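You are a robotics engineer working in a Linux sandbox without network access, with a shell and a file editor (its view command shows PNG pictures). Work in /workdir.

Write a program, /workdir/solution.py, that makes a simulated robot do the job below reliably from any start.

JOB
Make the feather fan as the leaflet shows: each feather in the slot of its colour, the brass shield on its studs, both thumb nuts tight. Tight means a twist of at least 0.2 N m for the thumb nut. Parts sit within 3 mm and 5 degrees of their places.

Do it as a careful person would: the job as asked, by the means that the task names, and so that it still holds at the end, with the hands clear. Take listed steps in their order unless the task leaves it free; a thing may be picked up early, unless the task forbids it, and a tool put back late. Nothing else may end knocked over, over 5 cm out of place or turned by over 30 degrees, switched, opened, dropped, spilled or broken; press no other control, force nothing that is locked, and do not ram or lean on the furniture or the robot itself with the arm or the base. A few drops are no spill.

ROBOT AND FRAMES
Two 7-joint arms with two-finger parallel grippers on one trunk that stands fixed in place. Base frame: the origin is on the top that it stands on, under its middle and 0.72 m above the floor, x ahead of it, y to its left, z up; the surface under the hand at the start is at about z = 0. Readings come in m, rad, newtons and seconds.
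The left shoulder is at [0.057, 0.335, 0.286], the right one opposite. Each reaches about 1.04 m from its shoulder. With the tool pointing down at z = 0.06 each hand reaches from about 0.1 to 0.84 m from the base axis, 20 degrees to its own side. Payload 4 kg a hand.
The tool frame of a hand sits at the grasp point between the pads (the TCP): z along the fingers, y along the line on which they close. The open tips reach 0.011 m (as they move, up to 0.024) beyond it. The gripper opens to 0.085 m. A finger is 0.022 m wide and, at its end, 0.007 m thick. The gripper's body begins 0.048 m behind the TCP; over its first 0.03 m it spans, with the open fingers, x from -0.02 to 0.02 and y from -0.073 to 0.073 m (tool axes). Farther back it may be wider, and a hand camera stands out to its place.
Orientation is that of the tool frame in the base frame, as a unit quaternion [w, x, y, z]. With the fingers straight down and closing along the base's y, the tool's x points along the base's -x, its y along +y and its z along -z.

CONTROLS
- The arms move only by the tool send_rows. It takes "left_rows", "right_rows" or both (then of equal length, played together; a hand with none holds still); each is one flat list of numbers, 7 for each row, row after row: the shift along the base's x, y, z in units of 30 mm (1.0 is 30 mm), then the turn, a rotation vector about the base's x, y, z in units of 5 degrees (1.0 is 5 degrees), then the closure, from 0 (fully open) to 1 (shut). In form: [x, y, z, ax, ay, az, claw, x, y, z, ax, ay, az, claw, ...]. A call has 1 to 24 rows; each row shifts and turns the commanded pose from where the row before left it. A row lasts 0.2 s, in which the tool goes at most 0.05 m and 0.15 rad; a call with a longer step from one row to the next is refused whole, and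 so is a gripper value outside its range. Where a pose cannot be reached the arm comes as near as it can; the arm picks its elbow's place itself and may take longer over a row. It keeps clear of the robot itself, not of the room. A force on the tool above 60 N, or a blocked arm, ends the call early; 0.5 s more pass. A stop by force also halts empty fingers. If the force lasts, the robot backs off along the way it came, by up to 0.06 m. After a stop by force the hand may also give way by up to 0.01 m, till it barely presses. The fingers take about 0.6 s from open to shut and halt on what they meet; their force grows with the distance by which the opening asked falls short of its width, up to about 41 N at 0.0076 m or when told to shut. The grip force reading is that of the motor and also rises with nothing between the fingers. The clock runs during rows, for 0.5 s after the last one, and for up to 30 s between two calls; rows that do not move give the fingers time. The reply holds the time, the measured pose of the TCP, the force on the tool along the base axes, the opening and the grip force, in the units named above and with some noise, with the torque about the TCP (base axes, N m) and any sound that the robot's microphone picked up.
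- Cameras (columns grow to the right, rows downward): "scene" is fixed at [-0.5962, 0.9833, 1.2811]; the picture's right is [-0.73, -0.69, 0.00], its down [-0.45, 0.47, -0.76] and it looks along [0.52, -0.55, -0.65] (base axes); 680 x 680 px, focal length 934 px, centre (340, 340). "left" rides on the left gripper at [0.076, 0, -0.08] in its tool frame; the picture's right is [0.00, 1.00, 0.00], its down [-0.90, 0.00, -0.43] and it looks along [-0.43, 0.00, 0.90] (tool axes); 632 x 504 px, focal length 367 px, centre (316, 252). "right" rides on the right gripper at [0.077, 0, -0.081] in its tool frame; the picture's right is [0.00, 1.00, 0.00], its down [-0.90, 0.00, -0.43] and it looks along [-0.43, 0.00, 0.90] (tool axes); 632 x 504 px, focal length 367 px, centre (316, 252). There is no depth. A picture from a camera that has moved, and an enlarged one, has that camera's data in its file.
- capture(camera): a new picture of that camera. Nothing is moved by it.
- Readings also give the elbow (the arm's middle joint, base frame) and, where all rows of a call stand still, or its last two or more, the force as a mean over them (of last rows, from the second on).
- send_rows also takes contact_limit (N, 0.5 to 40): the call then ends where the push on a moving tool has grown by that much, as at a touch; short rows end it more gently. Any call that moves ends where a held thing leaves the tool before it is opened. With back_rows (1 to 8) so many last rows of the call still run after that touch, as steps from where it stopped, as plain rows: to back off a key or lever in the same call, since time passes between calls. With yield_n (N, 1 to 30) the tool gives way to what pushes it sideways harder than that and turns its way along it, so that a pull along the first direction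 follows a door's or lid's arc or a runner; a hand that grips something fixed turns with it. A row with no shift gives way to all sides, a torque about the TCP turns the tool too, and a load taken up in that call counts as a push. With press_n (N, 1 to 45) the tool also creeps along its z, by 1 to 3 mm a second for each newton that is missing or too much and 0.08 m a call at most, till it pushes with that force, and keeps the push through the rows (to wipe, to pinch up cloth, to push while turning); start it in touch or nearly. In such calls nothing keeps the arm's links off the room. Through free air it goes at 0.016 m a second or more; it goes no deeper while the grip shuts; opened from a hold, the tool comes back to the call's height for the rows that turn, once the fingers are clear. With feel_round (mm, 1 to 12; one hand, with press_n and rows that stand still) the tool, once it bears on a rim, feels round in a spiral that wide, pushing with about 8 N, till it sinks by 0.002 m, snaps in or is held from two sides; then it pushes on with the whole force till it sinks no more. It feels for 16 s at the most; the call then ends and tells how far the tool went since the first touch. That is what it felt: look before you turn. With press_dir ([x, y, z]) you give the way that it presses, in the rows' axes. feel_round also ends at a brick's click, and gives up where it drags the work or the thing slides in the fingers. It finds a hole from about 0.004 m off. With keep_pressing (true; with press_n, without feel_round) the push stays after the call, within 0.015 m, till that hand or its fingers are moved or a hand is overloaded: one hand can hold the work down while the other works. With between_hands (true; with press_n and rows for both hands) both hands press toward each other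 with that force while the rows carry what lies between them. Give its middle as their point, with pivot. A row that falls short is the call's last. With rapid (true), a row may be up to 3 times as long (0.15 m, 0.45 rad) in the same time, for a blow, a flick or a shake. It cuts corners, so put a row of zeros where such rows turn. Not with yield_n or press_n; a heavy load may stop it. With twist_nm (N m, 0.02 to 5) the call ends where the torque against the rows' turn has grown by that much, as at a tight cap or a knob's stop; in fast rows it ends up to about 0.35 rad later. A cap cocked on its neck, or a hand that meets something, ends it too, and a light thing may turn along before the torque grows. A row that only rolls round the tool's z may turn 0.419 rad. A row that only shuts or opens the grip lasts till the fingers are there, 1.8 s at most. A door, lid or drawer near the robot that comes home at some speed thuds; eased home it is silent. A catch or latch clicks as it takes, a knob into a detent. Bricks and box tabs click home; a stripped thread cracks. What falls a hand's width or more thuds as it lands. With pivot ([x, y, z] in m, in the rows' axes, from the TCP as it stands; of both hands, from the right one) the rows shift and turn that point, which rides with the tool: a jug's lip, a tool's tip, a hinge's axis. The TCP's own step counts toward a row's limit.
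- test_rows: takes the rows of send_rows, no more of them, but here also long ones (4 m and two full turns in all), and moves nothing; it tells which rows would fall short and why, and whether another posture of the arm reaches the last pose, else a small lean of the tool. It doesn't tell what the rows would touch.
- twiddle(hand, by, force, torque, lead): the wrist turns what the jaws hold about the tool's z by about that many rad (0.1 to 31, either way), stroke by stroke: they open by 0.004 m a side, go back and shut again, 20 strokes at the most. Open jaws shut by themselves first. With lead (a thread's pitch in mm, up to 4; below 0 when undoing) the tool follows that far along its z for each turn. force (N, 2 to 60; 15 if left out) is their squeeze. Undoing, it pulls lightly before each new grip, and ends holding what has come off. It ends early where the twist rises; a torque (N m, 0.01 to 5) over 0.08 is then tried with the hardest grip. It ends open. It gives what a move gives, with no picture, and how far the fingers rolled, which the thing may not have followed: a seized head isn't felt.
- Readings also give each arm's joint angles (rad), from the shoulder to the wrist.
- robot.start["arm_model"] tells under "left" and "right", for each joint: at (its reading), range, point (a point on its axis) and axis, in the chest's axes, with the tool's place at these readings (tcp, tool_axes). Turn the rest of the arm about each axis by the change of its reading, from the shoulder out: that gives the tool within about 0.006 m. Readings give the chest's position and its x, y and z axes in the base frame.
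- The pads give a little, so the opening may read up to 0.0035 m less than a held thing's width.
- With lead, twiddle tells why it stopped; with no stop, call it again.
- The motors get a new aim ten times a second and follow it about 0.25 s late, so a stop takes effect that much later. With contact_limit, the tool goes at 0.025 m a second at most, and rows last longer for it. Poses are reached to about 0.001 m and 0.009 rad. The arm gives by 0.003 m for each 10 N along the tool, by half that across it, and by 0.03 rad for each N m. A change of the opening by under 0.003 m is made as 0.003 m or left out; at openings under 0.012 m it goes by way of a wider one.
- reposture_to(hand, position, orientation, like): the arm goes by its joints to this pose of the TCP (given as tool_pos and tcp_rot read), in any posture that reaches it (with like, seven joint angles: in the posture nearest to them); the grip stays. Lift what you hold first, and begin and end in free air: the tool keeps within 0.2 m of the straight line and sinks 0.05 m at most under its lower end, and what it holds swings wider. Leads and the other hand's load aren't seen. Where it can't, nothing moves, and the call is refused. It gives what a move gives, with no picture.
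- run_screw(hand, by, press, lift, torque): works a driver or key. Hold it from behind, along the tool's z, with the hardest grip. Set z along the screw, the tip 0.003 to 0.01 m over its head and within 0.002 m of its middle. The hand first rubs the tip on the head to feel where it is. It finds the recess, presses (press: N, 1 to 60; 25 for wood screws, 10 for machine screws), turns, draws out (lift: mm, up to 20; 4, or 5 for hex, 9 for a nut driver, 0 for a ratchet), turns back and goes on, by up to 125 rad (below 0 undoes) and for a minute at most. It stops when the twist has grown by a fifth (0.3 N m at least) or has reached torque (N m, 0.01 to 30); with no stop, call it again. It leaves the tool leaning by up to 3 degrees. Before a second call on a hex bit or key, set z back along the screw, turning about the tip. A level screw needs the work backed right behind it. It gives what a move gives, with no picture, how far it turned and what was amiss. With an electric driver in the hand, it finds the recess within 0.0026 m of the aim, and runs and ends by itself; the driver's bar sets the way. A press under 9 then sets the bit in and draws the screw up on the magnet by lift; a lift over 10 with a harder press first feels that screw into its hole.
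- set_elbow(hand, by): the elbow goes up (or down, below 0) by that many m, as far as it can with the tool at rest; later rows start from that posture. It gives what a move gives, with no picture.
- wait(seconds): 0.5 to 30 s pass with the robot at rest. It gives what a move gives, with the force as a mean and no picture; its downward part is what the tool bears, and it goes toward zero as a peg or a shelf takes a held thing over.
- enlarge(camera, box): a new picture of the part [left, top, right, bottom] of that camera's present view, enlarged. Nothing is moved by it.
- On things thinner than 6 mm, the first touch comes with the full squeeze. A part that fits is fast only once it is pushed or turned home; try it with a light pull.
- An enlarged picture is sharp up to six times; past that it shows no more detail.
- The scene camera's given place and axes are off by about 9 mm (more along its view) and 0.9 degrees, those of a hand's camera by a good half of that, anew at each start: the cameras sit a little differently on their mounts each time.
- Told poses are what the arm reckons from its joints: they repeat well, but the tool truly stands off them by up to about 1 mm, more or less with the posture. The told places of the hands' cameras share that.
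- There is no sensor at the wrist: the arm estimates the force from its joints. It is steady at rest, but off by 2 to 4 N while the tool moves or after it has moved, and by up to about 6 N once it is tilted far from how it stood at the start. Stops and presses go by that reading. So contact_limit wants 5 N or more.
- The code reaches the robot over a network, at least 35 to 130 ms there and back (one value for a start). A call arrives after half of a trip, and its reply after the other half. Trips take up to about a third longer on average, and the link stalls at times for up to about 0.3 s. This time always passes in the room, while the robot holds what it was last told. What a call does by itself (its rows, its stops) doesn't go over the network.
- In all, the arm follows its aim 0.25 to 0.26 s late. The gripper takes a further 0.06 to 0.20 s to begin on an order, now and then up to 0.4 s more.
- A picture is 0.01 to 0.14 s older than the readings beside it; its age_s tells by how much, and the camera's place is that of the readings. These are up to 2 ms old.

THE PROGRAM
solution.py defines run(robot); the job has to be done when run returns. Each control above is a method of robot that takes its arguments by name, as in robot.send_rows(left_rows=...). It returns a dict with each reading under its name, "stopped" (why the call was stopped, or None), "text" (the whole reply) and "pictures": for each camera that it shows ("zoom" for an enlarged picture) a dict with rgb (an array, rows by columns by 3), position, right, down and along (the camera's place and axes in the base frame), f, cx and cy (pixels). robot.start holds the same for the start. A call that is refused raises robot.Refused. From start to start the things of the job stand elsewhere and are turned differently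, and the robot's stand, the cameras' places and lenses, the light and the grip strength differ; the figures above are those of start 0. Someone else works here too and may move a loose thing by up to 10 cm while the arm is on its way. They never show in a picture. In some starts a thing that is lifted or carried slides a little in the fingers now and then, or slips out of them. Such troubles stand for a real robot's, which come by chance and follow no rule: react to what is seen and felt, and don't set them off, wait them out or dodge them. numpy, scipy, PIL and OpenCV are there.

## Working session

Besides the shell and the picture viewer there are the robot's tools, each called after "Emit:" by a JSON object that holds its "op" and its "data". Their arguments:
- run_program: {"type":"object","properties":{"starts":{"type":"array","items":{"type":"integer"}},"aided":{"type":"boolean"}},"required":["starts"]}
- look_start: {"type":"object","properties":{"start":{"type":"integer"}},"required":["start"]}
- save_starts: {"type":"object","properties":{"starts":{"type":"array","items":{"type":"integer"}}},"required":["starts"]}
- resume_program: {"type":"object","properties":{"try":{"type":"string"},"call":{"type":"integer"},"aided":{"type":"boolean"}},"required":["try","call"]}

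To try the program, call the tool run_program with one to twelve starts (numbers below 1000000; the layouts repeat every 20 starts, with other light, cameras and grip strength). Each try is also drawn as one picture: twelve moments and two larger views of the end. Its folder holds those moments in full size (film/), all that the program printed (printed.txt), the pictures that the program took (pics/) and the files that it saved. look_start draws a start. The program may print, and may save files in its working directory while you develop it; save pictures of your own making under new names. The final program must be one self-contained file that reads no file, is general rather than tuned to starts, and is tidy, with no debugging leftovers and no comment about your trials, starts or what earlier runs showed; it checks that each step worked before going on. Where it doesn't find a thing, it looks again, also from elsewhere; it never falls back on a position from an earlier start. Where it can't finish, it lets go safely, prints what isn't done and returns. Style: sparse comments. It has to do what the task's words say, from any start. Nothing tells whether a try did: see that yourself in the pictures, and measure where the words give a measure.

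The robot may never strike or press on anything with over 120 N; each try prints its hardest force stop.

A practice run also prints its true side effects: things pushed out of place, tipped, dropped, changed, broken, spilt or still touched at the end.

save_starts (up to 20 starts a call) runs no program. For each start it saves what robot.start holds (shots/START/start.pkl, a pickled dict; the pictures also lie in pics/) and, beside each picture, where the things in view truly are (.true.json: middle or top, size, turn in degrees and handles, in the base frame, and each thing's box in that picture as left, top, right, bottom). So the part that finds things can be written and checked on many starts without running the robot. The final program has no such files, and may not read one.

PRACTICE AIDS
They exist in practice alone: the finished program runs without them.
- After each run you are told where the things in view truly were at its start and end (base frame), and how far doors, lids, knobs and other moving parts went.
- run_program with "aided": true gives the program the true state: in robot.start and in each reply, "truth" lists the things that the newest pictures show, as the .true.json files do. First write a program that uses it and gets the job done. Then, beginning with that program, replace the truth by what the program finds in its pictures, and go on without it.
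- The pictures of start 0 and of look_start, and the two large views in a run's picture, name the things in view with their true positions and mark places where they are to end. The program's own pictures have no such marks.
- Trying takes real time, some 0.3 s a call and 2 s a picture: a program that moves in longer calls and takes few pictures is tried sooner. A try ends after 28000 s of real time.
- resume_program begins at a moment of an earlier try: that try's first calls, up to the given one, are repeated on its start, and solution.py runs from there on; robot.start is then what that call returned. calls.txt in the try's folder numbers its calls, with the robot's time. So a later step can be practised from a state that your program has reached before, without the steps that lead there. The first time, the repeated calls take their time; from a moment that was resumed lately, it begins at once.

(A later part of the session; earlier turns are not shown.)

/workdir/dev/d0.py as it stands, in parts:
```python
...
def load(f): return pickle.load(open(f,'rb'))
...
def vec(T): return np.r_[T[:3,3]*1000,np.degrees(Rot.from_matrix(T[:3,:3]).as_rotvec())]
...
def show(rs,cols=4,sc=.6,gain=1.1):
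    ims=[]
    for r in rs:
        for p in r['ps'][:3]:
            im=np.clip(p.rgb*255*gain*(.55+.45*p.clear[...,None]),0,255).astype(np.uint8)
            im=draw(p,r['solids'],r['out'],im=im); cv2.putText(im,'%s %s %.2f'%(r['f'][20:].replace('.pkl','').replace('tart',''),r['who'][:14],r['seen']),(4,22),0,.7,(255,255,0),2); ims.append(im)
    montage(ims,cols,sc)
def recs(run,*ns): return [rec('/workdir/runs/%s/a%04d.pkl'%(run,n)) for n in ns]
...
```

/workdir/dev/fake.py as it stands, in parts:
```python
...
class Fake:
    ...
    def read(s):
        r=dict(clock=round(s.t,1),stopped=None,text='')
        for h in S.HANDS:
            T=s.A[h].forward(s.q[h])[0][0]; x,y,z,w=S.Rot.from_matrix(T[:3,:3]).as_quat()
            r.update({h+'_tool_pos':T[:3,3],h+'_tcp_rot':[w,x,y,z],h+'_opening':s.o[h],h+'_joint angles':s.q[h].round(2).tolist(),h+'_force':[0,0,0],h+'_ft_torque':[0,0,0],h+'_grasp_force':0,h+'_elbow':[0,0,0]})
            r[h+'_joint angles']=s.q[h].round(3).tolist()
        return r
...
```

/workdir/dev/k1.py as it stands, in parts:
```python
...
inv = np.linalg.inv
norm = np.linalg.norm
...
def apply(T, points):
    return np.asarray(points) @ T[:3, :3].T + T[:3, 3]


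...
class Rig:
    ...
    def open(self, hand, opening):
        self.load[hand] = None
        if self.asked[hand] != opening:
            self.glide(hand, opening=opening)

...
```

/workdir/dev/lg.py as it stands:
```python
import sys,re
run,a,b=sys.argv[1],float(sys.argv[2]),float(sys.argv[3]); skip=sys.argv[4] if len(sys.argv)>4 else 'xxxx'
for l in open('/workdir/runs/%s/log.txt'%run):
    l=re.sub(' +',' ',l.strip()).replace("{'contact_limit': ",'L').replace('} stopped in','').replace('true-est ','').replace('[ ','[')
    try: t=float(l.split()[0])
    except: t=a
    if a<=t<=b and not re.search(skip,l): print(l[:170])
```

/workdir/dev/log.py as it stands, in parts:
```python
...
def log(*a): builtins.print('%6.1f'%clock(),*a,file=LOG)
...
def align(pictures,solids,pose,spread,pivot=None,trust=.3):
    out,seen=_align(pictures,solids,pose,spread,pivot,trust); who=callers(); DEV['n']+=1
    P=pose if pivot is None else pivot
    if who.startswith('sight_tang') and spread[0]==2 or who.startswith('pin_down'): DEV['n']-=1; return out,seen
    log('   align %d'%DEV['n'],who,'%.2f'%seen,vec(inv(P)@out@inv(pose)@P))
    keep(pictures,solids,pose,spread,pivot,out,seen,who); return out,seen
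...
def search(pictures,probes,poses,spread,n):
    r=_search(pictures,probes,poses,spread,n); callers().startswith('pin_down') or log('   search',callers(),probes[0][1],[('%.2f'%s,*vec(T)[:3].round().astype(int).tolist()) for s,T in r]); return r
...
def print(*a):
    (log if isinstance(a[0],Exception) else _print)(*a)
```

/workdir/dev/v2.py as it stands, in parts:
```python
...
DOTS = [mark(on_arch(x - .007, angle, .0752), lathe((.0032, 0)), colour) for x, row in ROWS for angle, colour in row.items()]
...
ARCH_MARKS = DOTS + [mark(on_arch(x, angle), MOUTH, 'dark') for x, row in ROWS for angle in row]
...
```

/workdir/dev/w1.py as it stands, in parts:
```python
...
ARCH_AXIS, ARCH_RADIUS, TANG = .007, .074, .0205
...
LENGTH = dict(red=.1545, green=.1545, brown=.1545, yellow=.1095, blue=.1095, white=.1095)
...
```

```bash
cd /workdir/dev; python lg.py 024_start58 476 740 'search|route|REFUSED' | cut -c1-200 | head -90; cat > c43.py <<'E'
exec(open('d0.py').read())
import re
rs=[]
for run,ns in (('024_start58',(24,37,56,69,82,117,137,144,151)),('024_start55',(24,)),('024_start56',(23,))):
  for r in recs(run,*ns):
    t=time.time(); a,s=align(r['ps'],DOTS,r['pose'],(3,3,1.5,0,0,0)); b,s2=align(r['ps'],ARCH_MARKS,a,(.7,.7,.6,0,0,0))
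    print(r['f'][-22:],'%.2f %.2f'%(s,s2),vec(inv(r['pose'])@a)[:3],vec(inv(r['pose'])@b)[:3],vec(inv(r['pose'])@r['out'])[:3],'%.1f'%(time.time()-t)); r['out']=b; r['seen']=s2; rs.append(r)
show(rs[:9],3,.7)
E
python c43.py
```

```text
476.1 align 80 sight_tang<insert 0.56 [0.4 -0.3 -0.5 0.3 -0.2 0. ]
476.1 align 81 sight_tang<insert 0.57 [0.1 -0. -0.1 -0. 0. -0. ]
476.1 align 82 sight_socket<insert 0.12 [-3.3 -0.3 0.1 0. 0. 0. ]
476.1 MISHAP sight_socket the slot is not where it was [0.0117, 0.0851]
478.9 the slot is not where it was
478.9 # let_go call 213 real 863
478.9 # shelve call 213 real 863
486.9 align 83 sight_tang<insert 0.45 [0. -0.2 0. -0.1 -0.4 -0.2]
486.9 align 84 sight_tang<insert 0.47 [-0.4 0. 0.6 0.1 0.4 -0. ]
489.3 align 85 sight_tang<insert 0.36 [-0.7 0.1 1. -0.4 1.3 0.8]
489.3 align 86 sight_tang<insert 0.45 [-0.3 0.1 0.5 0.1 -0.3 0. ]
489.3 align 87 sight_socket<insert 0.30 [1.2 0.2 0.2 0. 0. 0. ]
489.3 held [1.3 -3.7 0.2] yaw -91.0 tilt 1 o 0.0117
491.1 stop L10 row 8 ( F [-0.4, 4.4, 0.4] o 0.0117
494.9 align 88 sight_tang<insert 0.47 [0.1 0.5 -0. -0.2 0. -0.1]
494.9 align 89 sight_tang<insert 0.48 [0. 0. -0. -0. -0.1 -0. ]
494.9 align 90 sight_socket<insert 0.32 [1.1 -0. 0.4 0. 0. 0. ]
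494.9 held [0.3 -0.2 -1.2] yaw -90.0 tilt 11 o 0.0117
496.7 stop L10 row 6 ( F [0.0, 4.8, 1.6] o 0.0117
500.0 align 91 sight_tang<insert 0.35 [-0.8 -0.2 1.2 -0.3 0.3 1. ]
500.0 align 92 sight_tang<insert 0.45 [-0.5 0.1 0.8 0.2 -0.1 0.1]
500.0 align 93 sight_socket<insert 0.30 [1.2 0.2 0.2 0. 0. 0. ]
500.0 held [1.7 -3.2 0.2] yaw -91.0 tilt 1 o 0.0117
501.7 stop L10 row 8 ( F [1.2, 4.0, 1.4] o 0.0117
505.3 align 94 sight_tang<insert 0.46 [0.1 0.3 -0. 0. 0.2 0. ]
505.3 align 95 sight_tang<insert 0.46 [-0.4 0.1 0.7 0.1 0.6 -0. ]
505.3 align 96 sight_socket<insert 0.34 [1.2 0.4 -0. 0. 0. 0. ]
505.3 held [0.3 -0.4 -1.9] yaw -90.0 tilt 10 o 0.0117
507.1 stop L10 row 8 ( F [0.2, 4.7, 0.0] o 0.0117
510.6 align 97 sight_tang<insert 0.36 [-0.9 -0.1 1. -0.2 0.7 1. ]
510.6 align 98 sight_tang<insert 0.45 [-0.4 0.1 0.8 0.1 -0.4 0.1]
510.6 align 99 sight_socket<insert 0.31 [1.2 0.2 0.2 0. 0. 0. ]
510.6 held [2.2 -4.1 -0.2] yaw -91.0 tilt 1 o 0.0117
512.3 stop L10 row 8 ( F [2.2, 4.0, 0.7] o 0.0117
516.1 align 100 sight_tang<insert 0.47 [-0.1 0.3 -0.1 -0. 0.1 0.2]
516.1 align 101 sight_tang<insert 0.48 [-0.3 0.1 0.4 0.1 0.1 0.1]
516.1 align 102 sight_socket<insert 0.32 [1.1 0. 0.3 0. 0. 0. ]
516.1 held [0.5 -0.5 -2.2] yaw -90.0 tilt 11 o 0.0117
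517.8 stop L10 row 6 ( F [0.3, 3.4, 1.4] o 0.0117
521.1 align 103 sight_tang<insert 0.36 [-0.5 -0.1 1.2 -0.2 1. 1. ]
521.1 align 104 sight_tang<insert 0.47 [-0.3 0.1 0.6 0.1 -0.6 0. ]
521.1 align 105 sight_socket<insert 0.28 [1.1 0.1 0.2 0. 0. 0. ]
521.1 held [0.1 1. -0.4] yaw -91.0 tilt 1 o 0.0117
522.6 stop L10 row 8 ( F [0.0, 6.2, 1.5] o 0.0117
525.5 MISHAP insert the red feather does not go in [0.0117, 0.0851]
527.5 the red feather does not go in
527.5 # let_go call 260 real 977
527.5 # set_down call 260 real 977
550.2 # follow_foot call 266 real 1018
564.4 align 106 sight_dots<follow_foot 0.56 [-0.7 -0.4 0.8 -0. -0.1 0. ]
564.4 ODD [('red feather', [0.293, -0.134, 0.014], -89.0, 92), ('feather board', [0.33, 0.0, 0.016], -90.0, 0)]
564.4 # fill call 273 real 1037
564.4 # recover call 273 real 1037
572.7 align 107 recover<fill 0.63 [1.7 0.3 -0.3 0. -1.8 3.7]
572.7 align 108 recover<fill 0.32 [0.7 0.6 2.3 -2.1 2.2 15.9]
572.7 align 109 recover<fill 0.63 [1.7 0.3 -0.3 0. -1.8 3.7]
572.7 align 110 recover<fill 0.32 [0.7 0.6 2.3 -2.1 2.2 15.9]
589.2 align 111 examine<recover 0.55 [226.3 -135. 16.5 -128.5 -0.5 -123.8]
589.2 examined [226.3 -135. 16.5 -128.5 -0.5 -123.8] [-0. 0.6 -0.2] yaw -89.0 tilt 92
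589.2 # pick_up call 285 real 1073
613.9 align 112 pick_up<recover 0.66 [-0.7 0.8 -0.9 0.3 -0.3 -0. ]
620.2 seized left (0, 38) 0.0121 25.8
627.3 align 113 sight_tang<insert 0.55 [-0.5 -0.7 -1.6 0.4 0.7 0.2]
627.3 align 114 sight_tang<insert 0.59 [0.3 -0. -0.5 0.2 -0.3 0.3]
629.6 align 115 sight_tang<insert 0.49 [-0. -0.7 -0.1 0.2 -0.1 0.9]
629.6 align 116 sight_tang<insert 0.50 [0.1 -0. -0.2 0.3 -0. 0.4]
629.6 align 117 sight_socket<insert 0.08 [-0.7 -0.2 -0.6 0. 0. 0. ]
629.6 MISHAP sight_socket the slot is not where it was [0.0121, 0.0851]
632.2 the slot is not where it was
632.2 # let_go call 301 real 1138
632.2 # shelve call 301 real 1138
632.2 # set_down call 301 real 1138
645.4 # follow_foot call 305 real 1162
663.5 align 118 sight_dots<follow_foot 0.57 [0.2 -0. -0.2 0. 0.1 -0.3]
663.5 ODD [('red feather', [0.355, -0.126, 0.014], -121.0, 92), ('feather board', [0.33, 0.0, 0.016], -90.0, 0)]
663.5 # fill call 312 real 1188
663.5 # recover call 312 real 1188
671.8 align 119 recover<fill 0.61 [0.6 -0.1 -1.4 0.1 -1.9 -6.1]
671.8 align 120 recover<fill 0.37 [-0.9 -0.4 -1.3 -0.7 1.1 2.4]
671.8 align 121 recover<fill 0.35 [2.4 1.8 -1.3 -0.1 2.1 -8.8]
671.8 align 122 recover<fill 0.22 [-0.8 -0.8 2.1 -0.2 3.3 1.6]
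671.8 align 123 recover<fill 0.19 [-0.1 -2.4 -0.1 0.7 0.2 -0.2]
671.8 align 124 recover<fill 0.29 [-2.4 -0.4 -2.7 -1.3 -0. 0.5]
671.8 align 125 recover<fill 0.61 [0.6 -0.1 -1.4 0.1 -1.9 -6.1]
671.8 align 126 recover<fill 0.37 [-0.9 -0.4 -1.3 -0.7 1.1 2.4]
671.8 align 127 recover<fill 0.32 [2.1 1.2 0.6 -0.9 2.8 1.3]
671.8 align 128 recover<fill 0.22 [0.8 -0.7 3.9 -0. 1.9 1.4]
671.8 align 129 recover<fill 0.17 [0.5 -3. 0.3 0.3 0.4 5.7]
671.8 align 130 recover<fill 0.29 [-2.4 -0.4 -2.7 -1.3 -0. 0.5]
693.8 align 131 examine<recover 0.59 [297.4 -91.6 15.9 25.6 89.2 -23. ]
/024_start58/a0024.pkl 0.38 0.26 [-2.945 -3.83  -0.035] [-3.02  -3.815  0.026] [-2.491 -0.675  0.056] 0.1
/024_start58/a0037.pkl 0.39 0.26 [-3.777 -3.228  0.044] [-3.596 -3.283  0.137] [-3.044 -0.192  0.109] 0.1
/024_start58/a0056.pkl 0.38 0.26 [-4.047 -3.061 -0.026] [-3.866 -3.128  0.093] [0.733 0.079 0.028] 0.1
/024_start58/a0069.pkl 0.38 0.26 [-3.598 -2.986  0.123] [-3.29  -2.987  0.152] [-3.163  0.182  0.061] 0.1
/024_start58/a0082.pkl 0.38 0.27 [-3.773 -3.364 -0.157] [-3.804 -3.285  0.042] [-3.287 -0.324  0.142] 0.1
/024_start58/a0117.pkl 0.45 0.22 [-2.001 -2.602 -2.235] [-2.    -2.607 -2.2  ] [-0.671 -0.171 -0.643] 0.1
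/024_start58/a0137.pkl 0.24 0.33 [-1.549 -0.623  0.501] [-1.751 -1.223  0.954] [-1.558 -1.327  1.012] 0.1
/024_start58/a0144.pkl 0.29 0.30 [-2.127  0.062  1.151] [-2.446  0.033  1.581] [-2.931  0.192  1.241] 0.1
/024_start58/a0151.pkl 0.34 0.29 [-1.597  0.433  0.976] [-2.052  0.308  1.257] [-2.637  0.433  0.831] 0.1
/024_start55/a0024.pkl 0.42 0.33 [-1.393 -1.962 -0.499] [-1.042 -1.905 -0.313] [-1.103 -1.756  0.04 ] 0.1
/024_start56/a0023.pkl 0.42 0.33 [ 0.257 -0.995 -0.778] [ 0.198 -1.16  -0.997] [ 0.168 -0.935 -0.471] 0.1
```

```bash
cd /workdir/dev; python - <<'E'
exec(open('d0.py').read())
show(recs('024_start58',83,85,86,88,91,92),3,.8,1.4)
E
```

```text
(no output)
```

View /workdir/pics/m.png

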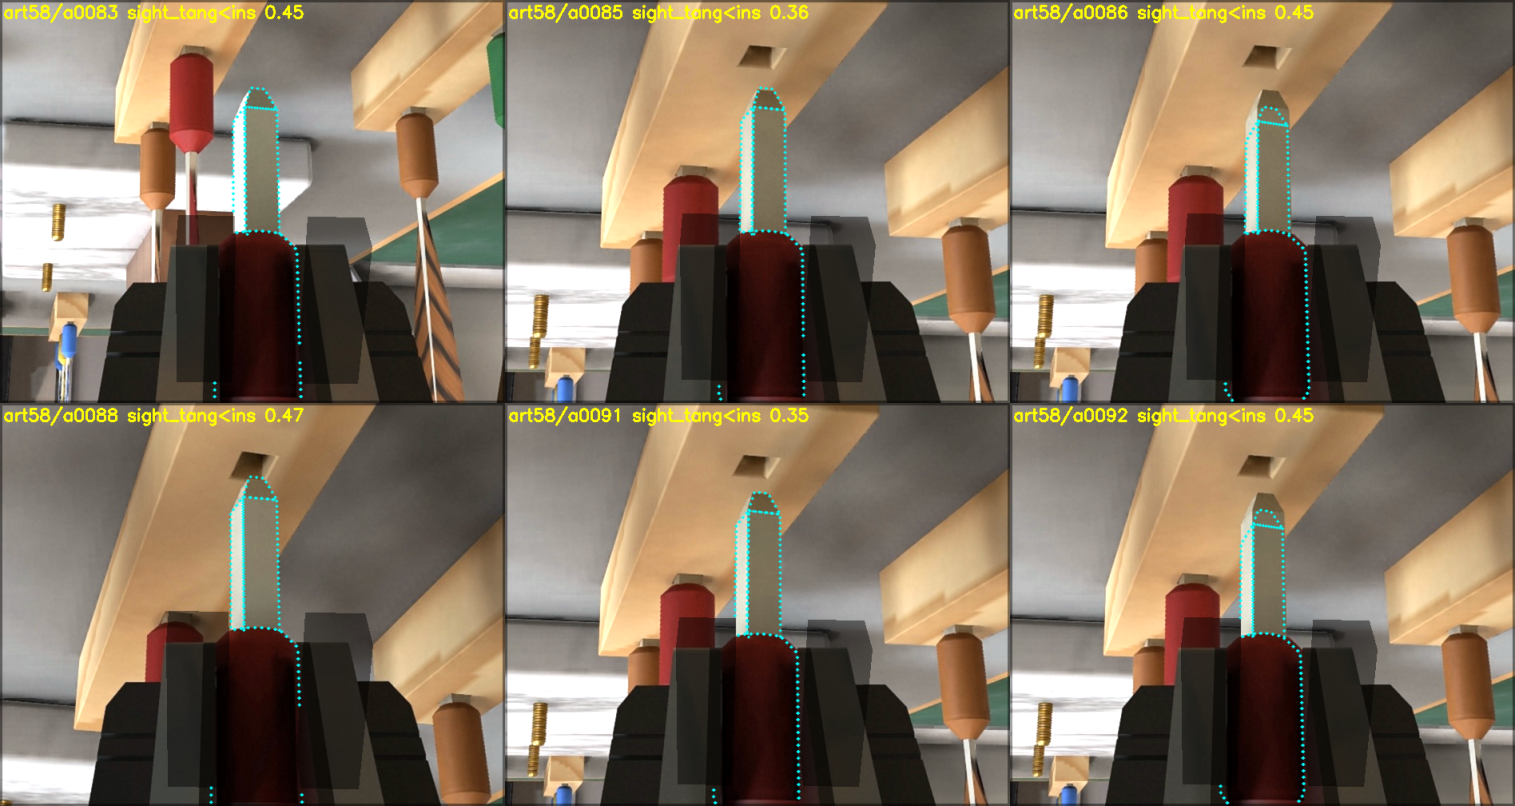

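```bash
cd /workdir/dev; cat > c44.py <<'E'
exec(open('d0.py').read())
import re
out=[]
for f in sorted(glob.glob('/workdir/runs/02[134]_start*/log.txt')):
    L=[(int(m[1]),float(m[2]),m[3]) for m in (re.search(r'align (\d+) sight_tang<insert ([\d.]+) \[(.*)\]',l) for l in open(f)) if m]
    run=f.split('/')[3]; prev=None
    for (n,s,_),(n2,s2,_) in zip(L[::2],L[1::2]):
        if n2!=n+1: break
        a,b=[load('/workdir/runs/%s/a%04d.pkl'%(run,k)) for k in (n,n2)]
        c=a['solids'][-1][1]; mid=np.array([0,0,(LENGTH[c]-TANG)/2])
        ts=[t for t in a['truth'] if t['name']==c+' feather']
        if not ts: continue
        t=min(ts,key=lambda t:norm(t['centre']-apply(a['out'],mid)))
        ea,eb=[1000*norm(t['centre']-apply(x['out'],mid)) for x in (a,b)]
        d=1000*norm(apply(a['out'],mid)-apply(b['out'],mid))
        out.append((run,n,s,s2,ea,eb,d,prev==n-2)); prev=n
pickle.dump(out,open('/tmp/pairs.pkl','wb')); print(len(out))
for o in out:
    if o[6]>2.5 and (o[3]-o[2]>.02 or o[4]>o[5]+1.5): print(o[0],o[1],'%.2f %.2f diff %.2f  err %.1f %.1f apart %.1f'%(o[2],o[3],o[3]-o[2],*o[4:7]),'second' if o[7] else '', 'WRONG' if (o[3]-o[2]>.07)!=(o[5]<o[4]) and abs(o[4]-o[5])>1 else '')
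E
python c44.py
```

```text
592
021_start37 17 0.29 0.52 diff 0.23  err 5.0 1.6 apart 6.0  
023_start43 72 0.21 0.24 diff 0.03  err 5.8 2.1 apart 4.1  WRONG
023_start43 75 0.24 0.27 diff 0.03  err 7.4 10.2 apart 3.0  
023_start43 81 0.22 0.24 diff 0.02  err 6.0 2.5 apart 3.8  WRONG
023_start43 101 0.21 0.23 diff 0.02  err 6.6 1.9 apart 4.9  WRONG
023_start43 110 0.21 0.23 diff 0.02  err 7.0 3.2 apart 4.1  WRONG
023_start43 192 0.28 0.31 diff 0.03  err 3.5 3.1 apart 2.7 second 
023_start43 195 0.17 0.33 diff 0.16  err 9.4 2.6 apart 7.8  
023_start43 197 0.29 0.31 diff 0.02  err 3.1 6.5 apart 3.4 second 
023_start46 78 0.19 0.25 diff 0.06  err 5.4 2.9 apart 7.6  WRONG
023_start46 86 0.15 0.16 diff 0.01  err 5.0 2.0 apart 6.9  WRONG
023_start46 92 0.17 0.18 diff 0.01  err 5.9 3.2 apart 4.9  WRONG
023_start46 95 0.15 0.16 diff 0.01  err 6.0 2.7 apart 4.6  WRONG
023_start46 101 0.23 0.25 diff 0.02  err 4.8 3.0 apart 5.5  WRONG
023_start46 103 0.15 0.16 diff 0.01  err 4.6 2.5 apart 5.9 second WRONG
023_start46 106 0.18 0.18 diff 0.00  err 5.1 3.1 apart 7.3  WRONG
023_start46 109 0.18 0.19 diff 0.01  err 4.8 2.6 apart 3.5  WRONG
023_start46 112 0.18 0.20 diff 0.02  err 4.4 2.2 apart 4.0  WRONG
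023_start46 118 0.17 0.18 diff 0.01  err 5.3 2.8 apart 5.6  WRONG
023_start46 134 0.53 0.58 diff 0.05  err 2.2 2.3 apart 4.1  
023_start46 136 0.53 0.58 diff 0.05  err 1.0 3.1 apart 3.8 second 
023_start46 200 0.21 0.24 diff 0.03  err 5.8 11.5 apart 6.4  
023_start46 202 0.14 0.16 diff 0.02  err 5.1 2.5 apart 6.6 second WRONG
023_start46 205 0.15 0.18 diff 0.03  err 4.9 1.7 apart 6.0  WRONG
023_start46 208 0.14 0.17 diff 0.03  err 4.8 10.7 apart 6.2  
023_start46 211 0.15 0.17 diff 0.02  err 4.7 2.9 apart 7.1  WRONG
023_start46 217 0.15 0.18 diff 0.03  err 4.5 13.1 apart 9.0  
023_start46 220 0.15 0.18 diff 0.03  err 4.1 15.5 apart 11.6  
023_start46 223 0.20 0.24 diff 0.04  err 4.8 2.7 apart 7.0  WRONG
023_start46 225 0.14 0.18 diff 0.04  err 5.0 15.0 apart 10.6 second 
023_start46 228 0.15 0.18 diff 0.03  err 4.4 15.3 apart 11.1  
023_start46 231 0.15 0.17 diff 0.02  err 3.7 3.7 apart 6.5  
023_start46 240 0.14 0.18 diff 0.04  err 4.2 15.3 apart 11.5  
023_start46 243 0.15 0.17 diff 0.02  err 4.9 16.2 apart 11.8  
023_start47 81 0.18 0.24 diff 0.06  err 8.7 11.5 apart 4.5  
023_start47 83 0.18 0.22 diff 0.04  err 8.4 3.8 apart 6.1 second WRONG
023_start47 86 0.12 0.17 diff 0.05  err 9.3 3.5 apart 7.7  WRONG
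023_start47 89 0.13 0.17 diff 0.04  err 8.1 3.8 apart 7.0  WRONG
023_start47 95 0.21 0.19 diff -0.02  err 9.0 7.3 apart 6.5  WRONG
023_start47 98 0.15 0.19 diff 0.04  err 7.7 12.9 apart 7.2  
023_start47 104 0.20 0.24 diff 0.04  err 7.5 17.2 apart 9.9  
023_start47 122 0.21 0.22 diff 0.01  err 9.6 6.3 apart 5.7 second WRONG
023_start47 125 0.21 0.21 diff 0.00  err 9.7 5.9 apart 4.8  WRONG
023_start47 127 0.20 0.22 diff 0.02  err 9.4 6.6 apart 7.8 second WRONG
023_start47 239 0.42 0.45 diff 0.03  err 1.2 9.0 apart 8.6  
023_start47 244 0.63 0.65 diff 0.02  err 1.7 4.2 apart 2.8  
023_start48 52 0.59 0.63 diff 0.04  err 1.7 3.7 apart 3.0  
023_start50 17 0.62 0.64 diff 0.02  err 0.9 3.0 apart 3.0  
024_start56 19 0.55 0.58 diff 0.03  err 1.8 6.1 apart 7.2  
024_start58 27 0.41 0.44 diff 0.03  err 1.9 1.7 apart 3.5 second 
024_start58 40 0.37 0.46 diff 0.09  err 2.7 2.4 apart 4.7 second 
024_start58 46 0.40 0.45 diff 0.05  err 1.1 3.2 apart 3.8  
024_start58 59 0.40 0.44 diff 0.04  err 1.8 2.2 apart 3.2 second 
024_start58 65 0.52 0.56 diff 0.04  err 3.6 8.2 apart 6.2  
024_start58 72 0.40 0.46 diff 0.06  err 3.4 8.0 apart 5.0 second 
024_start58 85 0.36 0.45 diff 0.09  err 2.6 3.9 apart 6.4 second WRONG
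024_start58 91 0.35 0.45 diff 0.10  err 2.0 3.7 apart 5.1  WRONG
024_start58 97 0.36 0.45 diff 0.09  err 2.1 4.6 apart 6.0  WRONG
024_start58 113 0.55 0.59 diff 0.04  err 1.0 2.8 apart 2.9  
024_start58 224 0.40 0.47 diff 0.07  err 1.7 4.2 apart 3.8  
024_start60 229 0.17 0.21 diff 0.04  err 0.4 4.0 apart 4.3 second 
```

```bash
cd /workdir/dev; python lg.py 024_start55 120 420 'search|route|REFUSED' | cut -c1-200 | head -90
```

```text
125.4 align 19 sight_racked<transfer 0.41 [1. -2. -0.4 0. 0. -0. ]
125.4 share 1.00 red
129.0 seized left (-75, 42) 0.0116 27.3
149.7 align 20 sight_tang<insert 0.49 [0.1 0.1 -0.3 1.4 0.2 0.7]
149.7 align 21 sight_tang<insert 0.49 [-0. -0. -0. 0.1 0.2 0.1]
152.1 align 22 sight_tang<insert 0.49 [0.1 -0.1 0.2 -0.1 -0.3 0.1]
152.1 align 23 sight_tang<insert 0.49 [0. 0. -0. -0.1 -0. -0.1]
152.1 align 24 sight_socket<insert 0.34 [-1.1 -1.8 0. 0. 0. 0. ]
152.1 held [0.4 -1.4 -0.2] yaw -90.0 tilt 40 o 0.0116
157.7 IN u=-1.1
162.2 align 25 sight_seated<deliver 0.55 [-0.2 -0.8 -1.5 -0.3 -0. -0. ]
162.2 DONE [-0.3 -6.3 0. ] yaw -90.0 tilt 44
162.2 ## green [377.0, 359.0] -> -24 left (-165, 30) call 60 real 253
176.1 align 26 sight_racked<transfer 0.28 [2.6 -2.1 -0.3 0. 0. -0. ]
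176.1 share 0.98 green
179.8 seized left (-165, 30) 0.0116 27.0
185.7 stop {} stopped (left hand): the held thing left the tool; the commanded pose is now the measured F [-0.2, -0.4, -1.3] o 0.0
187.2 MISHAP go the green feather slipped in the left hand [0.0, 0.0852]
187.2 the green feather slipped in the left hand
187.2 # let_go call 72 real 288
191.1 # follow_foot call 74 real 293
201.9 align 27 sight_dots<follow_foot 0.54 [0.1 0.1 -0.1 0.1 -0. 0.2]
201.9 ODD [('green feather', [0.372, 0.005, 0.134], -90.0, 40), ('feather board', [0.33, 0.0, 0.016], -90.0, 0)]
201.9 # fill call 80 real 307
201.9 # recover call 80 real 307
222.8 align 28 recover<fill 0.15 [-1.5 2.1 0.7 -3. -4. -7.2]
274.4 align 29 recover<fill 0.21 [3. -2. 0.3 -0.3 -0.9 2. ]
274.4 # adopt call 98 real 403
274.4 ## green -24 -> -24 left (-15, 30) call 98 real 403
294.1 align 30 sight_seated<transfer 0.14 [-0.1 -0.1 -0.8 5.7 -0.5 0. ]
294.1 MISHAP sight_seated the green feather does not stand where it was put [0.02, 0.0852]
294.1 the green feather does not stand where it was put
294.1 # let_go call 103 real 424
297.1 # follow_foot call 104 real 428
311.8 align 31 sight_dots<follow_foot 0.53 [-0.3 -0.1 0.9 0. -0.1 0.4]
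311.8 ODD [('green feather', [0.372, 0.005, 0.134], -90.0, 40), ('feather board', [0.33, 0.0, 0.016], -90.0, 0)]
311.8 # fill call 110 real 448
311.8 # recover call 110 real 448
332.9 align 32 recover<fill 0.26 [2.2 -0.3 -0.9 -1.2 2.1 17.5]
332.9 # adopt call 117 real 474
332.9 ## green -24 -> -24 left (-15, 30) call 117 real 475
336.2 align 33 sight_seated<transfer 0.14 [-0.1 -0.2 -1.7 5.2 -0.7 0. ]
336.2 MISHAP sight_seated the green feather does not stand where it was put [0.02, 0.0852]
336.2 the green feather does not stand where it was put
336.2 # let_go call 119 real 479
339.3 # follow_foot call 120 real 482
354.2 align 34 sight_dots<follow_foot 0.53 [-0.3 -0. 0.8 0.1 -0. 0.5]
354.2 ODD [('green feather', [0.372, 0.005, 0.134], -90.0, 40), ('feather board', [0.33, 0.0, 0.016], -90.0, 0)]
354.2 # fill call 126 real 501
354.2 # recover call 126 real 501
375.2 align 35 recover<fill 0.24 [-0.4 0.4 0.7 -0.1 -0.3 -1.3]
375.2 align 36 recover<fill 0.25 [1.3 0.1 0.4 0.5 1.2 -6.7]
375.2 align 37 recover<fill 0.08 [-0.5 -0.5 0. 0.2 -0.4 2.1]
375.2 align 38 recover<fill 0.12 [-0.6 -0.8 0. 0.6 -1.1 0.9]
375.2 align 39 recover<fill 0.18 [-0.1 -3.1 0.3 1.3 0.2 0.3]
375.2 align 40 recover<fill 0.17 [0.8 -1.5 3.1 0.8 0.1 5.9]
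375.2 align 41 recover<fill 0.24 [-0.4 0.4 0.7 -0.1 -0.3 -1.3]
375.2 align 42 recover<fill 0.25 [1.3 0.1 0.4 0.5 1.2 -6.7]
375.2 align 43 recover<fill 0.25 [-1.4 -0.1 1.5 -3.8 -1. -0.5]
375.2 align 44 recover<fill 0.08 [-0.5 -0.5 0. 0.2 -0.4 2.1]
375.2 align 45 recover<fill 0.12 [-0.6 -0.8 0. 0.6 -1.1 0.9]
375.2 align 46 recover<fill 0.18 [-0.1 -3.1 0.3 1.3 0.2 0.3]
413.9 align 47 examine<recover 0.11 [374. 7.1 91. 97.4 -41.1 67.5]
413.9 examined [374. 7.1 91. 97.4 -41.1 67.5] [39. 17.8 -71.1] yaw -90.0 tilt 40
```

```bash
cd /workdir/dev; python - <<'E'
exec(open('d0.py').read())
show(recs('024_start55',27,30,32,47),4,.62,1.4)
E
```

```text
(no output)
```

View /workdir/pics/m.png

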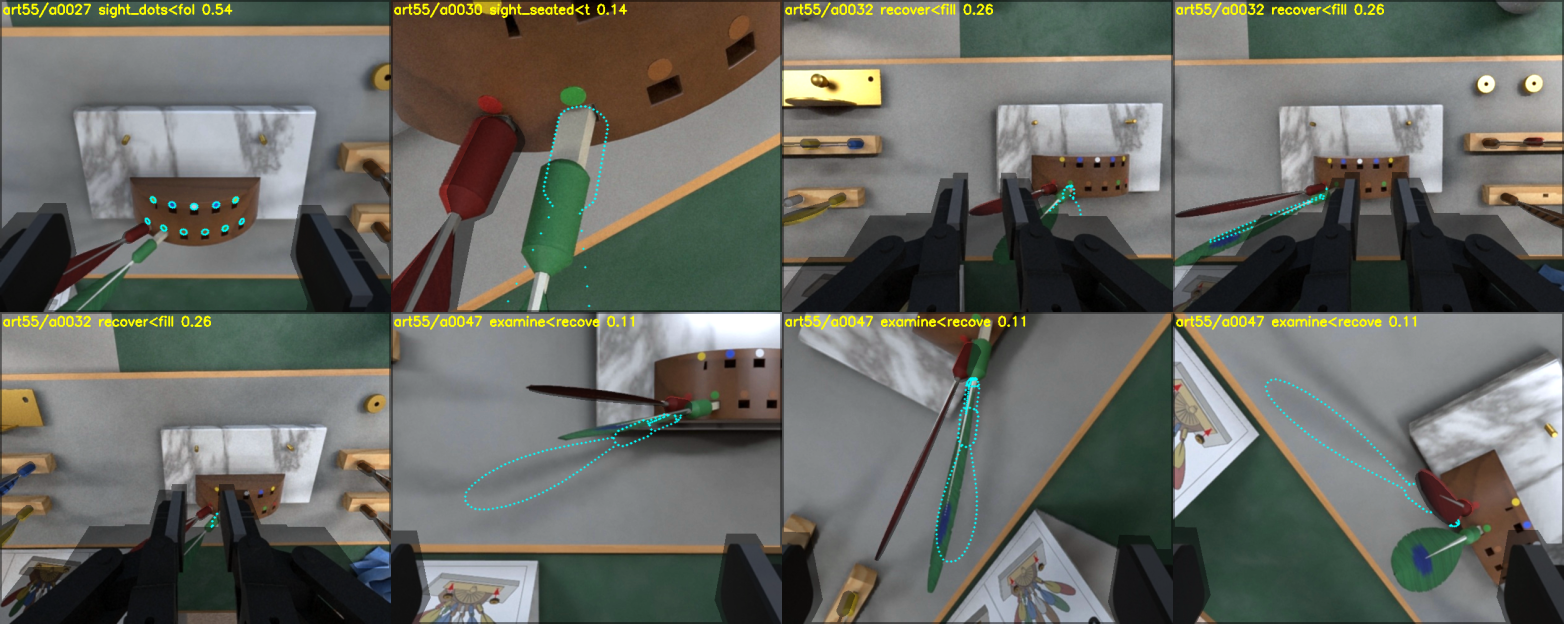

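```bash
cd /workdir/dev; python lg.py 024_start60 90 2000 'search|route|REFUSED|sight_tang|sight_socket|share|recover<fill|sight_racked<|sight_dots|# fill|# follow|stop L9|held|# let_go' | sed 's/, (.feather board.*//' | cut -c1-140 | head -210
```

```text
96.6 align 12 find_shield<seek 0.51 [209.2 -289.8 18.2 -0.2 0.8 -0.1]
96.6 align 13 find_shield<seek 0.51 [208.8 -289.9 18.6 -0.1 1.3 -0. ]
96.6 align 14 find_nuts<seek 0.47 [0.3 -0. 0. 0. 0. 0. ]
96.6 align 15 find_nuts<seek 0.49 [-0. -0.1 -0.3 0. 0. 0. ]
96.6 align 16 find_nuts<seek 0.22 [-0.3 0. 0.1 0. 0. 0. ]
96.6 align 17 find_nuts<seek 0.19 [0.3 -0.4 -0.1 0. 0. 0. ]
96.6 SURVEY foot [309.4 85.1 0. 0. 0. -0.2] [array([-2.5, 0.4, -5.8, 0.1, 0. , -0. ]), array([-6.1, -0.4, -0.6, 0.5, -0.3, 0.5])] [('red', 3
96.6 ## red [302.0, 388.0] -> -40 left (-75, 42) call 35 real 170
132.4 seized left (-75, 42) 0.0116 24.0
160.7 IN u=-0.9
165.2 align 24 sight_seated<deliver 0.53 [0.2 -0.6 -1.4 0.9 0.1 0. ]
165.2 DONE [-0.3 -5.1 -0.9] yaw -90.0 tilt 44
165.2 ## green [380.0, 358.0] -> -24 left (-165, 30) call 60 real 272
181.2 seized left (-165, 30) 0.0121 23.9
185.6 @@ FORCED DROP at [411.5 350.4 116.2 1.4 0.5 -0.5]
188.8 MISHAP go the green feather slipped in the left hand [0.0, 0.0852]
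188.8 the green feather slipped in the left hand
203.0 ODD [('green feather', [0.451, 0.222, 0.014], 150.0, 92)
203.0 # recover call 80 real 328
263.3 align 39 examine<recover 0.43 [485.6 280.2 18. 93.1 53. -88.3]
263.3 examined [485.6 280.2 18. 93.1 53. -88.3] [1. -1.1 0.8] yaw 150.0 tilt 92
263.3 # pick_up call 97 real 409
276.7 align 40 pick_up<recover 0.47 [1.7 0.3 0.6 0.1 -0.3 0.1]
283.4 seized left (179, 38) 0.0121 24.0
313.0 IN u=-0.3
317.2 align 46 sight_seated<deliver 0.26 [-0.5 -0.3 -0.8 -0.1 -0. 0. ]
317.2 DONE [-0.7 0.5 -0.5] yaw 89.0 tilt 0
317.2 ## green [381.0, 357.0] -> -24 left (-165, 30) call 120 real 523
332.2 seized left (-165, 30) 0.0116 24.1
348.5 IN u=-1.1
353.4 align 53 sight_seated<deliver 0.31 [-0.1 -0.6 -0.7 -0.6 -0. 0. ]
353.4 DONE [-2.4 -4.8 -2. ] yaw 90.0 tilt 28
353.4 ## brown [377.0, 296.0] -> -8 left (-165, 30) call 139 real 589
361.7 seized left (-165, 30) 0.0121 23.8
376.1 IN u=-1.5
380.5 align 60 sight_seated<deliver 0.44 [-0.2 -0.4 -1.9 -0.3 -1.1 -0. ]
380.5 DONE [-1.5 -4.7 -2. ] yaw -90.0 tilt 12
380.5 ## brown [300.0, 262.0] -> 8 left (-165, 30) call 157 real 646
387.9 seized left (-165, 30) 0.0116 24.6
401.4 IN u=-1.0
406.3 align 67 sight_seated<deliver 0.46 [-0.2 -0.2 -1.4 -0.5 -0. -0. ]
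406.3 DONE [-3.7 4.7 -2. ] yaw -90.0 tilt 12
406.3 ## green [378.0, 418.0] -> 24 left (-105, 42) call 175 real 702
416.7 seized left (-105, 42) 0.0116 23.8
430.1 IN u=-1.8
434.8 align 74 sight_seated<deliver 0.37 [0.4 -0.2 -1.2 -0.2 0.8 0. ]
434.8 DONE [1.2 4.9 -2. ] yaw -90.0 tilt 28
434.8 ## red [302.0, 326.0] -> 40 left (-165, 30) call 194 real 757
443.8 seized left (-165, 30) 0.0116 23.5
457.2 IN u=-1.1
461.7 align 81 sight_seated<deliver 0.59 [-0.1 -0.3 1.8 -1.1 2. -0. ]
461.7 DONE [5. 7. 3.2] yaw -90.0 tilt 45
461.7 ## yellow [377.0, -266.0] -> [300.0, 265.0] left (-105, 42) call 213 real 827
486.3 seized left (-105, 42) 0.0116 23.6
508.2 IN u=-0.4
512.6 align 88 sight_seated<deliver 0.40 [0.5 -0.8 -0.2 1.7 1. 0. ]
512.6 DONE [0.6 -1.6 0. ] yaw -90.0 tilt 2
512.6 ## yellow [300.0, 265.0] -> 32 right (45, 35) call 234 real 912
528.7 seized right (45, 35) 0.0116 23.9
543.7 IN u=-0.5
547.9 align 95 sight_seated<deliver 0.58 [-0. 0.2 -0.5 1.6 -1. 0. ]
547.9 DONE [0.1 3.7 -1.8] yaw -90.0 tilt 36
547.9 ## blue [300.0, -234.0] -> [380.0, 357.0] left (-165, 30) call 254 real 978
569.0 seized left (-164, 30) 0.0116 23.5
585.7 IN u=-0.4
590.4 align 102 sight_seated<deliver 0.58 [-0.4 -0.6 -0.7 -0.3 0.3 0. ]
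590.4 DONE [-0.5 0.5 0. ] yaw -90.0 tilt 0
590.4 ## blue [380.0, 357.0] -> 16 right (15, 25) call 276 real 1054
608.2 seized right (15, 25) 0.0116 23.3
613.9 @@ FORCED DROP at [309.8 212.6 190.2 -7.3 4. 5.8]
617.1 MISHAP go the blue feather slipped in the right hand [0.0156, 0.0]
617.1 the blue feather slipped in the right hand
622.4 ODD [('blue feather', [0.354, 0.292, 0.014], 16.0, 93)
622.4 # recover call 297 real 1109
680.8 align 117 examine<recover 0.46 [367.1 248.4 15.8 -82.4 63.7 79.6]
680.8 examined [367.1 248.4 15.8 -82.4 63.7 79.6] [-0.3 1. 1. ] yaw 16.0 tilt 93
680.8 # pick_up call 312 real 1186
680.8 # drag call 312 real 1186
680.8 ## yellow [299.0, -298.0] -> -32 left (-45, 35) call 312 real 1198
703.7 seized left (-46, 35) 0.0121 23.8
717.8 IN u=-1.9
722.0 align 124 sight_seated<deliver 0.57 [0.2 -0.4 -0.9 -1.2 -1. 0. ]
722.0 DONE [0.6 -3.8 -1.8] yaw -90.0 tilt 36
722.0 ## blue [298.0, -358.0] -> [379.0, 357.0] left (-75, 42) call 332 real 1268
732.7 seized left (-75, 42) 0.0116 23.4
759.9 IN u=-0.2
764.7 align 131 sight_seated<deliver 0.51 [0.8 -0.8 -1.2 0.5 0. 0. ]
764.7 DONE [0.6 -0.2 0. ] yaw -90.0 tilt 0
764.7 ## blue [379.0, 357.0] -> 16 right (15, 25) call 353 real 1349
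783.1 seized right (16, 25) 0.0116 23.9
799.0 IN u=-0.8
804.1 align 138 sight_seated<deliver 0.68 [-0.3 -0.3 0.4 0.3 -0.4 0. ]
804.1 DONE [1.2 3.7 -0.9] yaw -90.0 tilt 20
804.1 ## white [378.0, -330.0] -> [380.0, -267.0] left (-15, 30) call 375 real 1420
826.6 seized left (-16, 30) 0.0116 23.6
840.1 IN u=-0.0
844.9 align 145 sight_seated<deliver 0.53 [0.1 0.1 0. -0.5 -0.5 0. ]
844.9 DONE [1.4 1.6 0. ] yaw -90.0 tilt 1
844.9 ## white [380.0, -267.0] -> 0 left (15, 25) call 396 real 1495
853.8 seized left (16, 25) 0.0121 24.0
860.2 @@ FORCED DROP at [306.4 -111.6 179.3 3.7 2.3 -0.3]
863.4 MISHAP go the white feather slipped in the left hand [0.0, 0.0156]
863.4 the white feather slipped in the left hand
883.0 ODD [('blue feather', [0.354, 0.292, 0.014], 16.0, 93), ('white feather', [0.356, -0.048, 0.028], -22.0, 75)
883.0 # recover call 418 real 1562
970.8 align 158 examine<recover 0.46 [367.2 248.4 17.1 -58.7 -79.1 -57.6]
970.8 examined [367.2 248.4 17.1 -58.7 -79.1 -57.6] [-0.7 -1.1 1.1] yaw 16.0 tilt 93
970.8 # pick_up call 446 real 1685
970.8 # drag call 446 real 1685
1006.4 # recover call 455 real 1745
1067.8 align 163 examine<recover 0.45 [372.2 250.1 17.3 -92. 54.9 86.4]
1067.8 examined [372.2 250.1 17.3 -92. 54.9 86.4] [0.8 0.3 0.8] yaw 28.0 tilt 93
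1067.8 # pick_up call 471 real 1838
1067.8 # drag call 471 real 1838
1067.8 # recover call 471 real 1839
1120.0 align 175 examine<recover 0.42 [339.3 -87.6 13.2 -26.8 52.9 75.6]
1120.0 examined [339.3 -87.6 13.2 -26.8 52.9 75.6] [12.2 -3.9 -0.9] yaw -22.0 tilt 75
1120.0 # pick_up call 488 real 1911
1139.0 align 176 pick_up<recover 0.23 [-0.3 0.2 0.3 0.5 0.1 0.6]
1146.0 MISHAP seize the left hand missed the white feather
1146.0 the left hand missed the white feather
1166.8 ODD [('blue feather', [0.351, 0.29, 0.014], 28.0, 93), ('white feather', [0.347, -0.046, 0.029], -21.0, 74)
1166.8 # recover call 508 real 1980
1254.2 align 189 examine<recover 0.45 [372.1 250.1 17.4 -92. 55.5 86.5]
1254.2 examined [372.1 250.1 17.4 -92. 55.5 86.5] [0.8 0.4 0.7] yaw 28.0 tilt 93
1254.2 # pick_up call 536 real 2099
1254.2 # drag call 536 real 2099
1254.2 # recover call 536 real 2100
1298.3 align 198 examine<recover 0.46 [329.9 -86.5 16.4 -41.7 67.7 59.3]
1298.3 examined [329.9 -86.5 16.4 -41.7 67.7 59.3] [-1. 0.4 1.2] yaw -21.0 tilt 74
1298.3 # pick_up call 552 real 2165
1325.0 align 199 pick_up<recover 0.53 [-0.5 -0.5 -0.1 -0.4 0.6 2.3]
1331.7 seized left (-15, 90) 0.0116 24.1
1334.1 # set_down call 562 real 2225
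1349.4 # recover call 567 real 2258
1456.3 align 212 examine<recover 0.45 [372. 250. 17.2 -91.1 57.9 88.6]
1456.3 examined [372. 250. 17.2 -91.1 57.9 88.6] [0.8 0.2 0.7] yaw 28.0 tilt 93
1456.3 # pick_up call 596 real 2392
1456.3 # drag call 596 real 2393
1456.3 # recover call 596 real 2393
1503.3 align 225 examine<recover 0.52 [273.3 -95.1 17.2 25.8 90.2 -23.4]
1503.3 examined [273.3 -95.1 17.2 25.8 90.2 -23.4] [0.9 -0.4 1. ] yaw -121.0 tilt 93
1503.3 # pick_up call 609 real 2454
1520.3 align 226 pick_up<recover 0.62 [-0.1 0.5 -0.3 0. -0.2 0.2]
1527.2 seized right (180, 45) 0.0121 24.0
1542.2 stop L10 row 7 ( F [0.5, 0.1, -2.0] o 0.0121
1552.1 IN u=-1.0
1557.2 align 235 sight_seated<deliver 0.54 [0.1 0.2 -0.5 -0.2 1.3 0. ]
1557.2 DONE [-0.3 1.3 0. ] yaw 90.0 tilt 0
1557.2 # recover call 637 real 2532
1658.4 align 244 examine<recover 0.46 [372.1 250.1 17.4 -91.5 56.6 87.6]
1658.4 examined [372.1 250.1 17.4 -91.5 56.6 87.6] [1. 0.3 0.7] yaw 28.0 tilt 93
1658.4 # pick_up call 666 real 2657
1658.4 # drag call 666 real 2658
1691.0 stop L5 row 7 ( F [-0.4, -3.0, -0.2] o 0.0
1697.8 # recover call 675 real 2717
1757.0 align 253 examine<recover 0.43 [373. 250.4 16.6 -92.5 55.5 87.5]
1757.0 examined [373. 250.4 16.6 -92.5 55.5 87.5] [-0. 0.6 0.9] yaw 29.0 tilt 93
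1757.0 # pick_up call 690 real 2785
1757.0 # drag call 690 real 2785
1757.0 ## white [300.0, -298.0] -> [381.0, -266.0] right (165, 30) call 690 real 2789
1776.4 seized right (165, 30) 0.0116 23.7
1780.7 @@ FORCED DROP at [353.9 -296.1 113.3 0.3 0.3 -0.1]
1784.5 MISHAP go the white feather slipped in the right hand [0.0177, 0.0]
1784.5 the white feather slipped in the right hand
1798.3 ODD [('blue feather', [0.351, 0.29, 0.014], 29.0, 93), ('white feather', [0.343, -0.216, 0.014], -15.0, 93)
1798.3 # recover call 711 real 2842
1886.9 align 268 examine<recover 0.44 [373. 250.3 16.4 -92.4 55.9 88. ]
1886.9 examined [373. 250.3 16.4 -92.4 55.9 88. ] [-0.1 0.5 0.9] yaw 29.0 tilt 93
1886.9 # pick_up call 739 real 2950
1886.9 # drag call 739 real 2950
1886.9 # recover call 739 real 2951
1895.9 END -40 red [-3.3 -5.1 -0.9] yaw -90.0 tilt 44
1895.9 END -24 green [-3.4 -4.9 -2. ] yaw 90.0 tilt 28
1895.9 END -8 brown [-1.5 -4.7 -2. ] yaw -90.0 tilt 12
1895.9 END 8 brown [0.3 4.7 -2. ] yaw -90.0 tilt 11
1895.9 END 24 green [1.2 4.9 -2. ] yaw -90.0 tilt 28
1895.9 END 40 red [5. 7. 3.2] yaw -90.0 tilt 45
1895.9 END -32 yellow [0.6 -3.8 -1.8] yaw -90.0 tilt 36
1895.9 END -16 blue [1.2 65.4 -20.7] yaw -90.0 tilt 20
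1895.9 END 0 white [15.4 -301. -111.5] yaw -15.0 tilt 93
1895.9 END 16 blue [1.2 3.7 -0.9] yaw -90.0 tilt 20
1895.9 END 32 yellow [0.1 3.7 -1.8] yaw -90.0 tilt 36
1895.9 END [('marble fan foot', [0.31, 0.085, 0.045], -90.0, 0), ('brass shield', [0.215, -0.29, 0.044], -90.0, 0), ('thumb nut', [0.215, 0.
1895.9 real 2970
```

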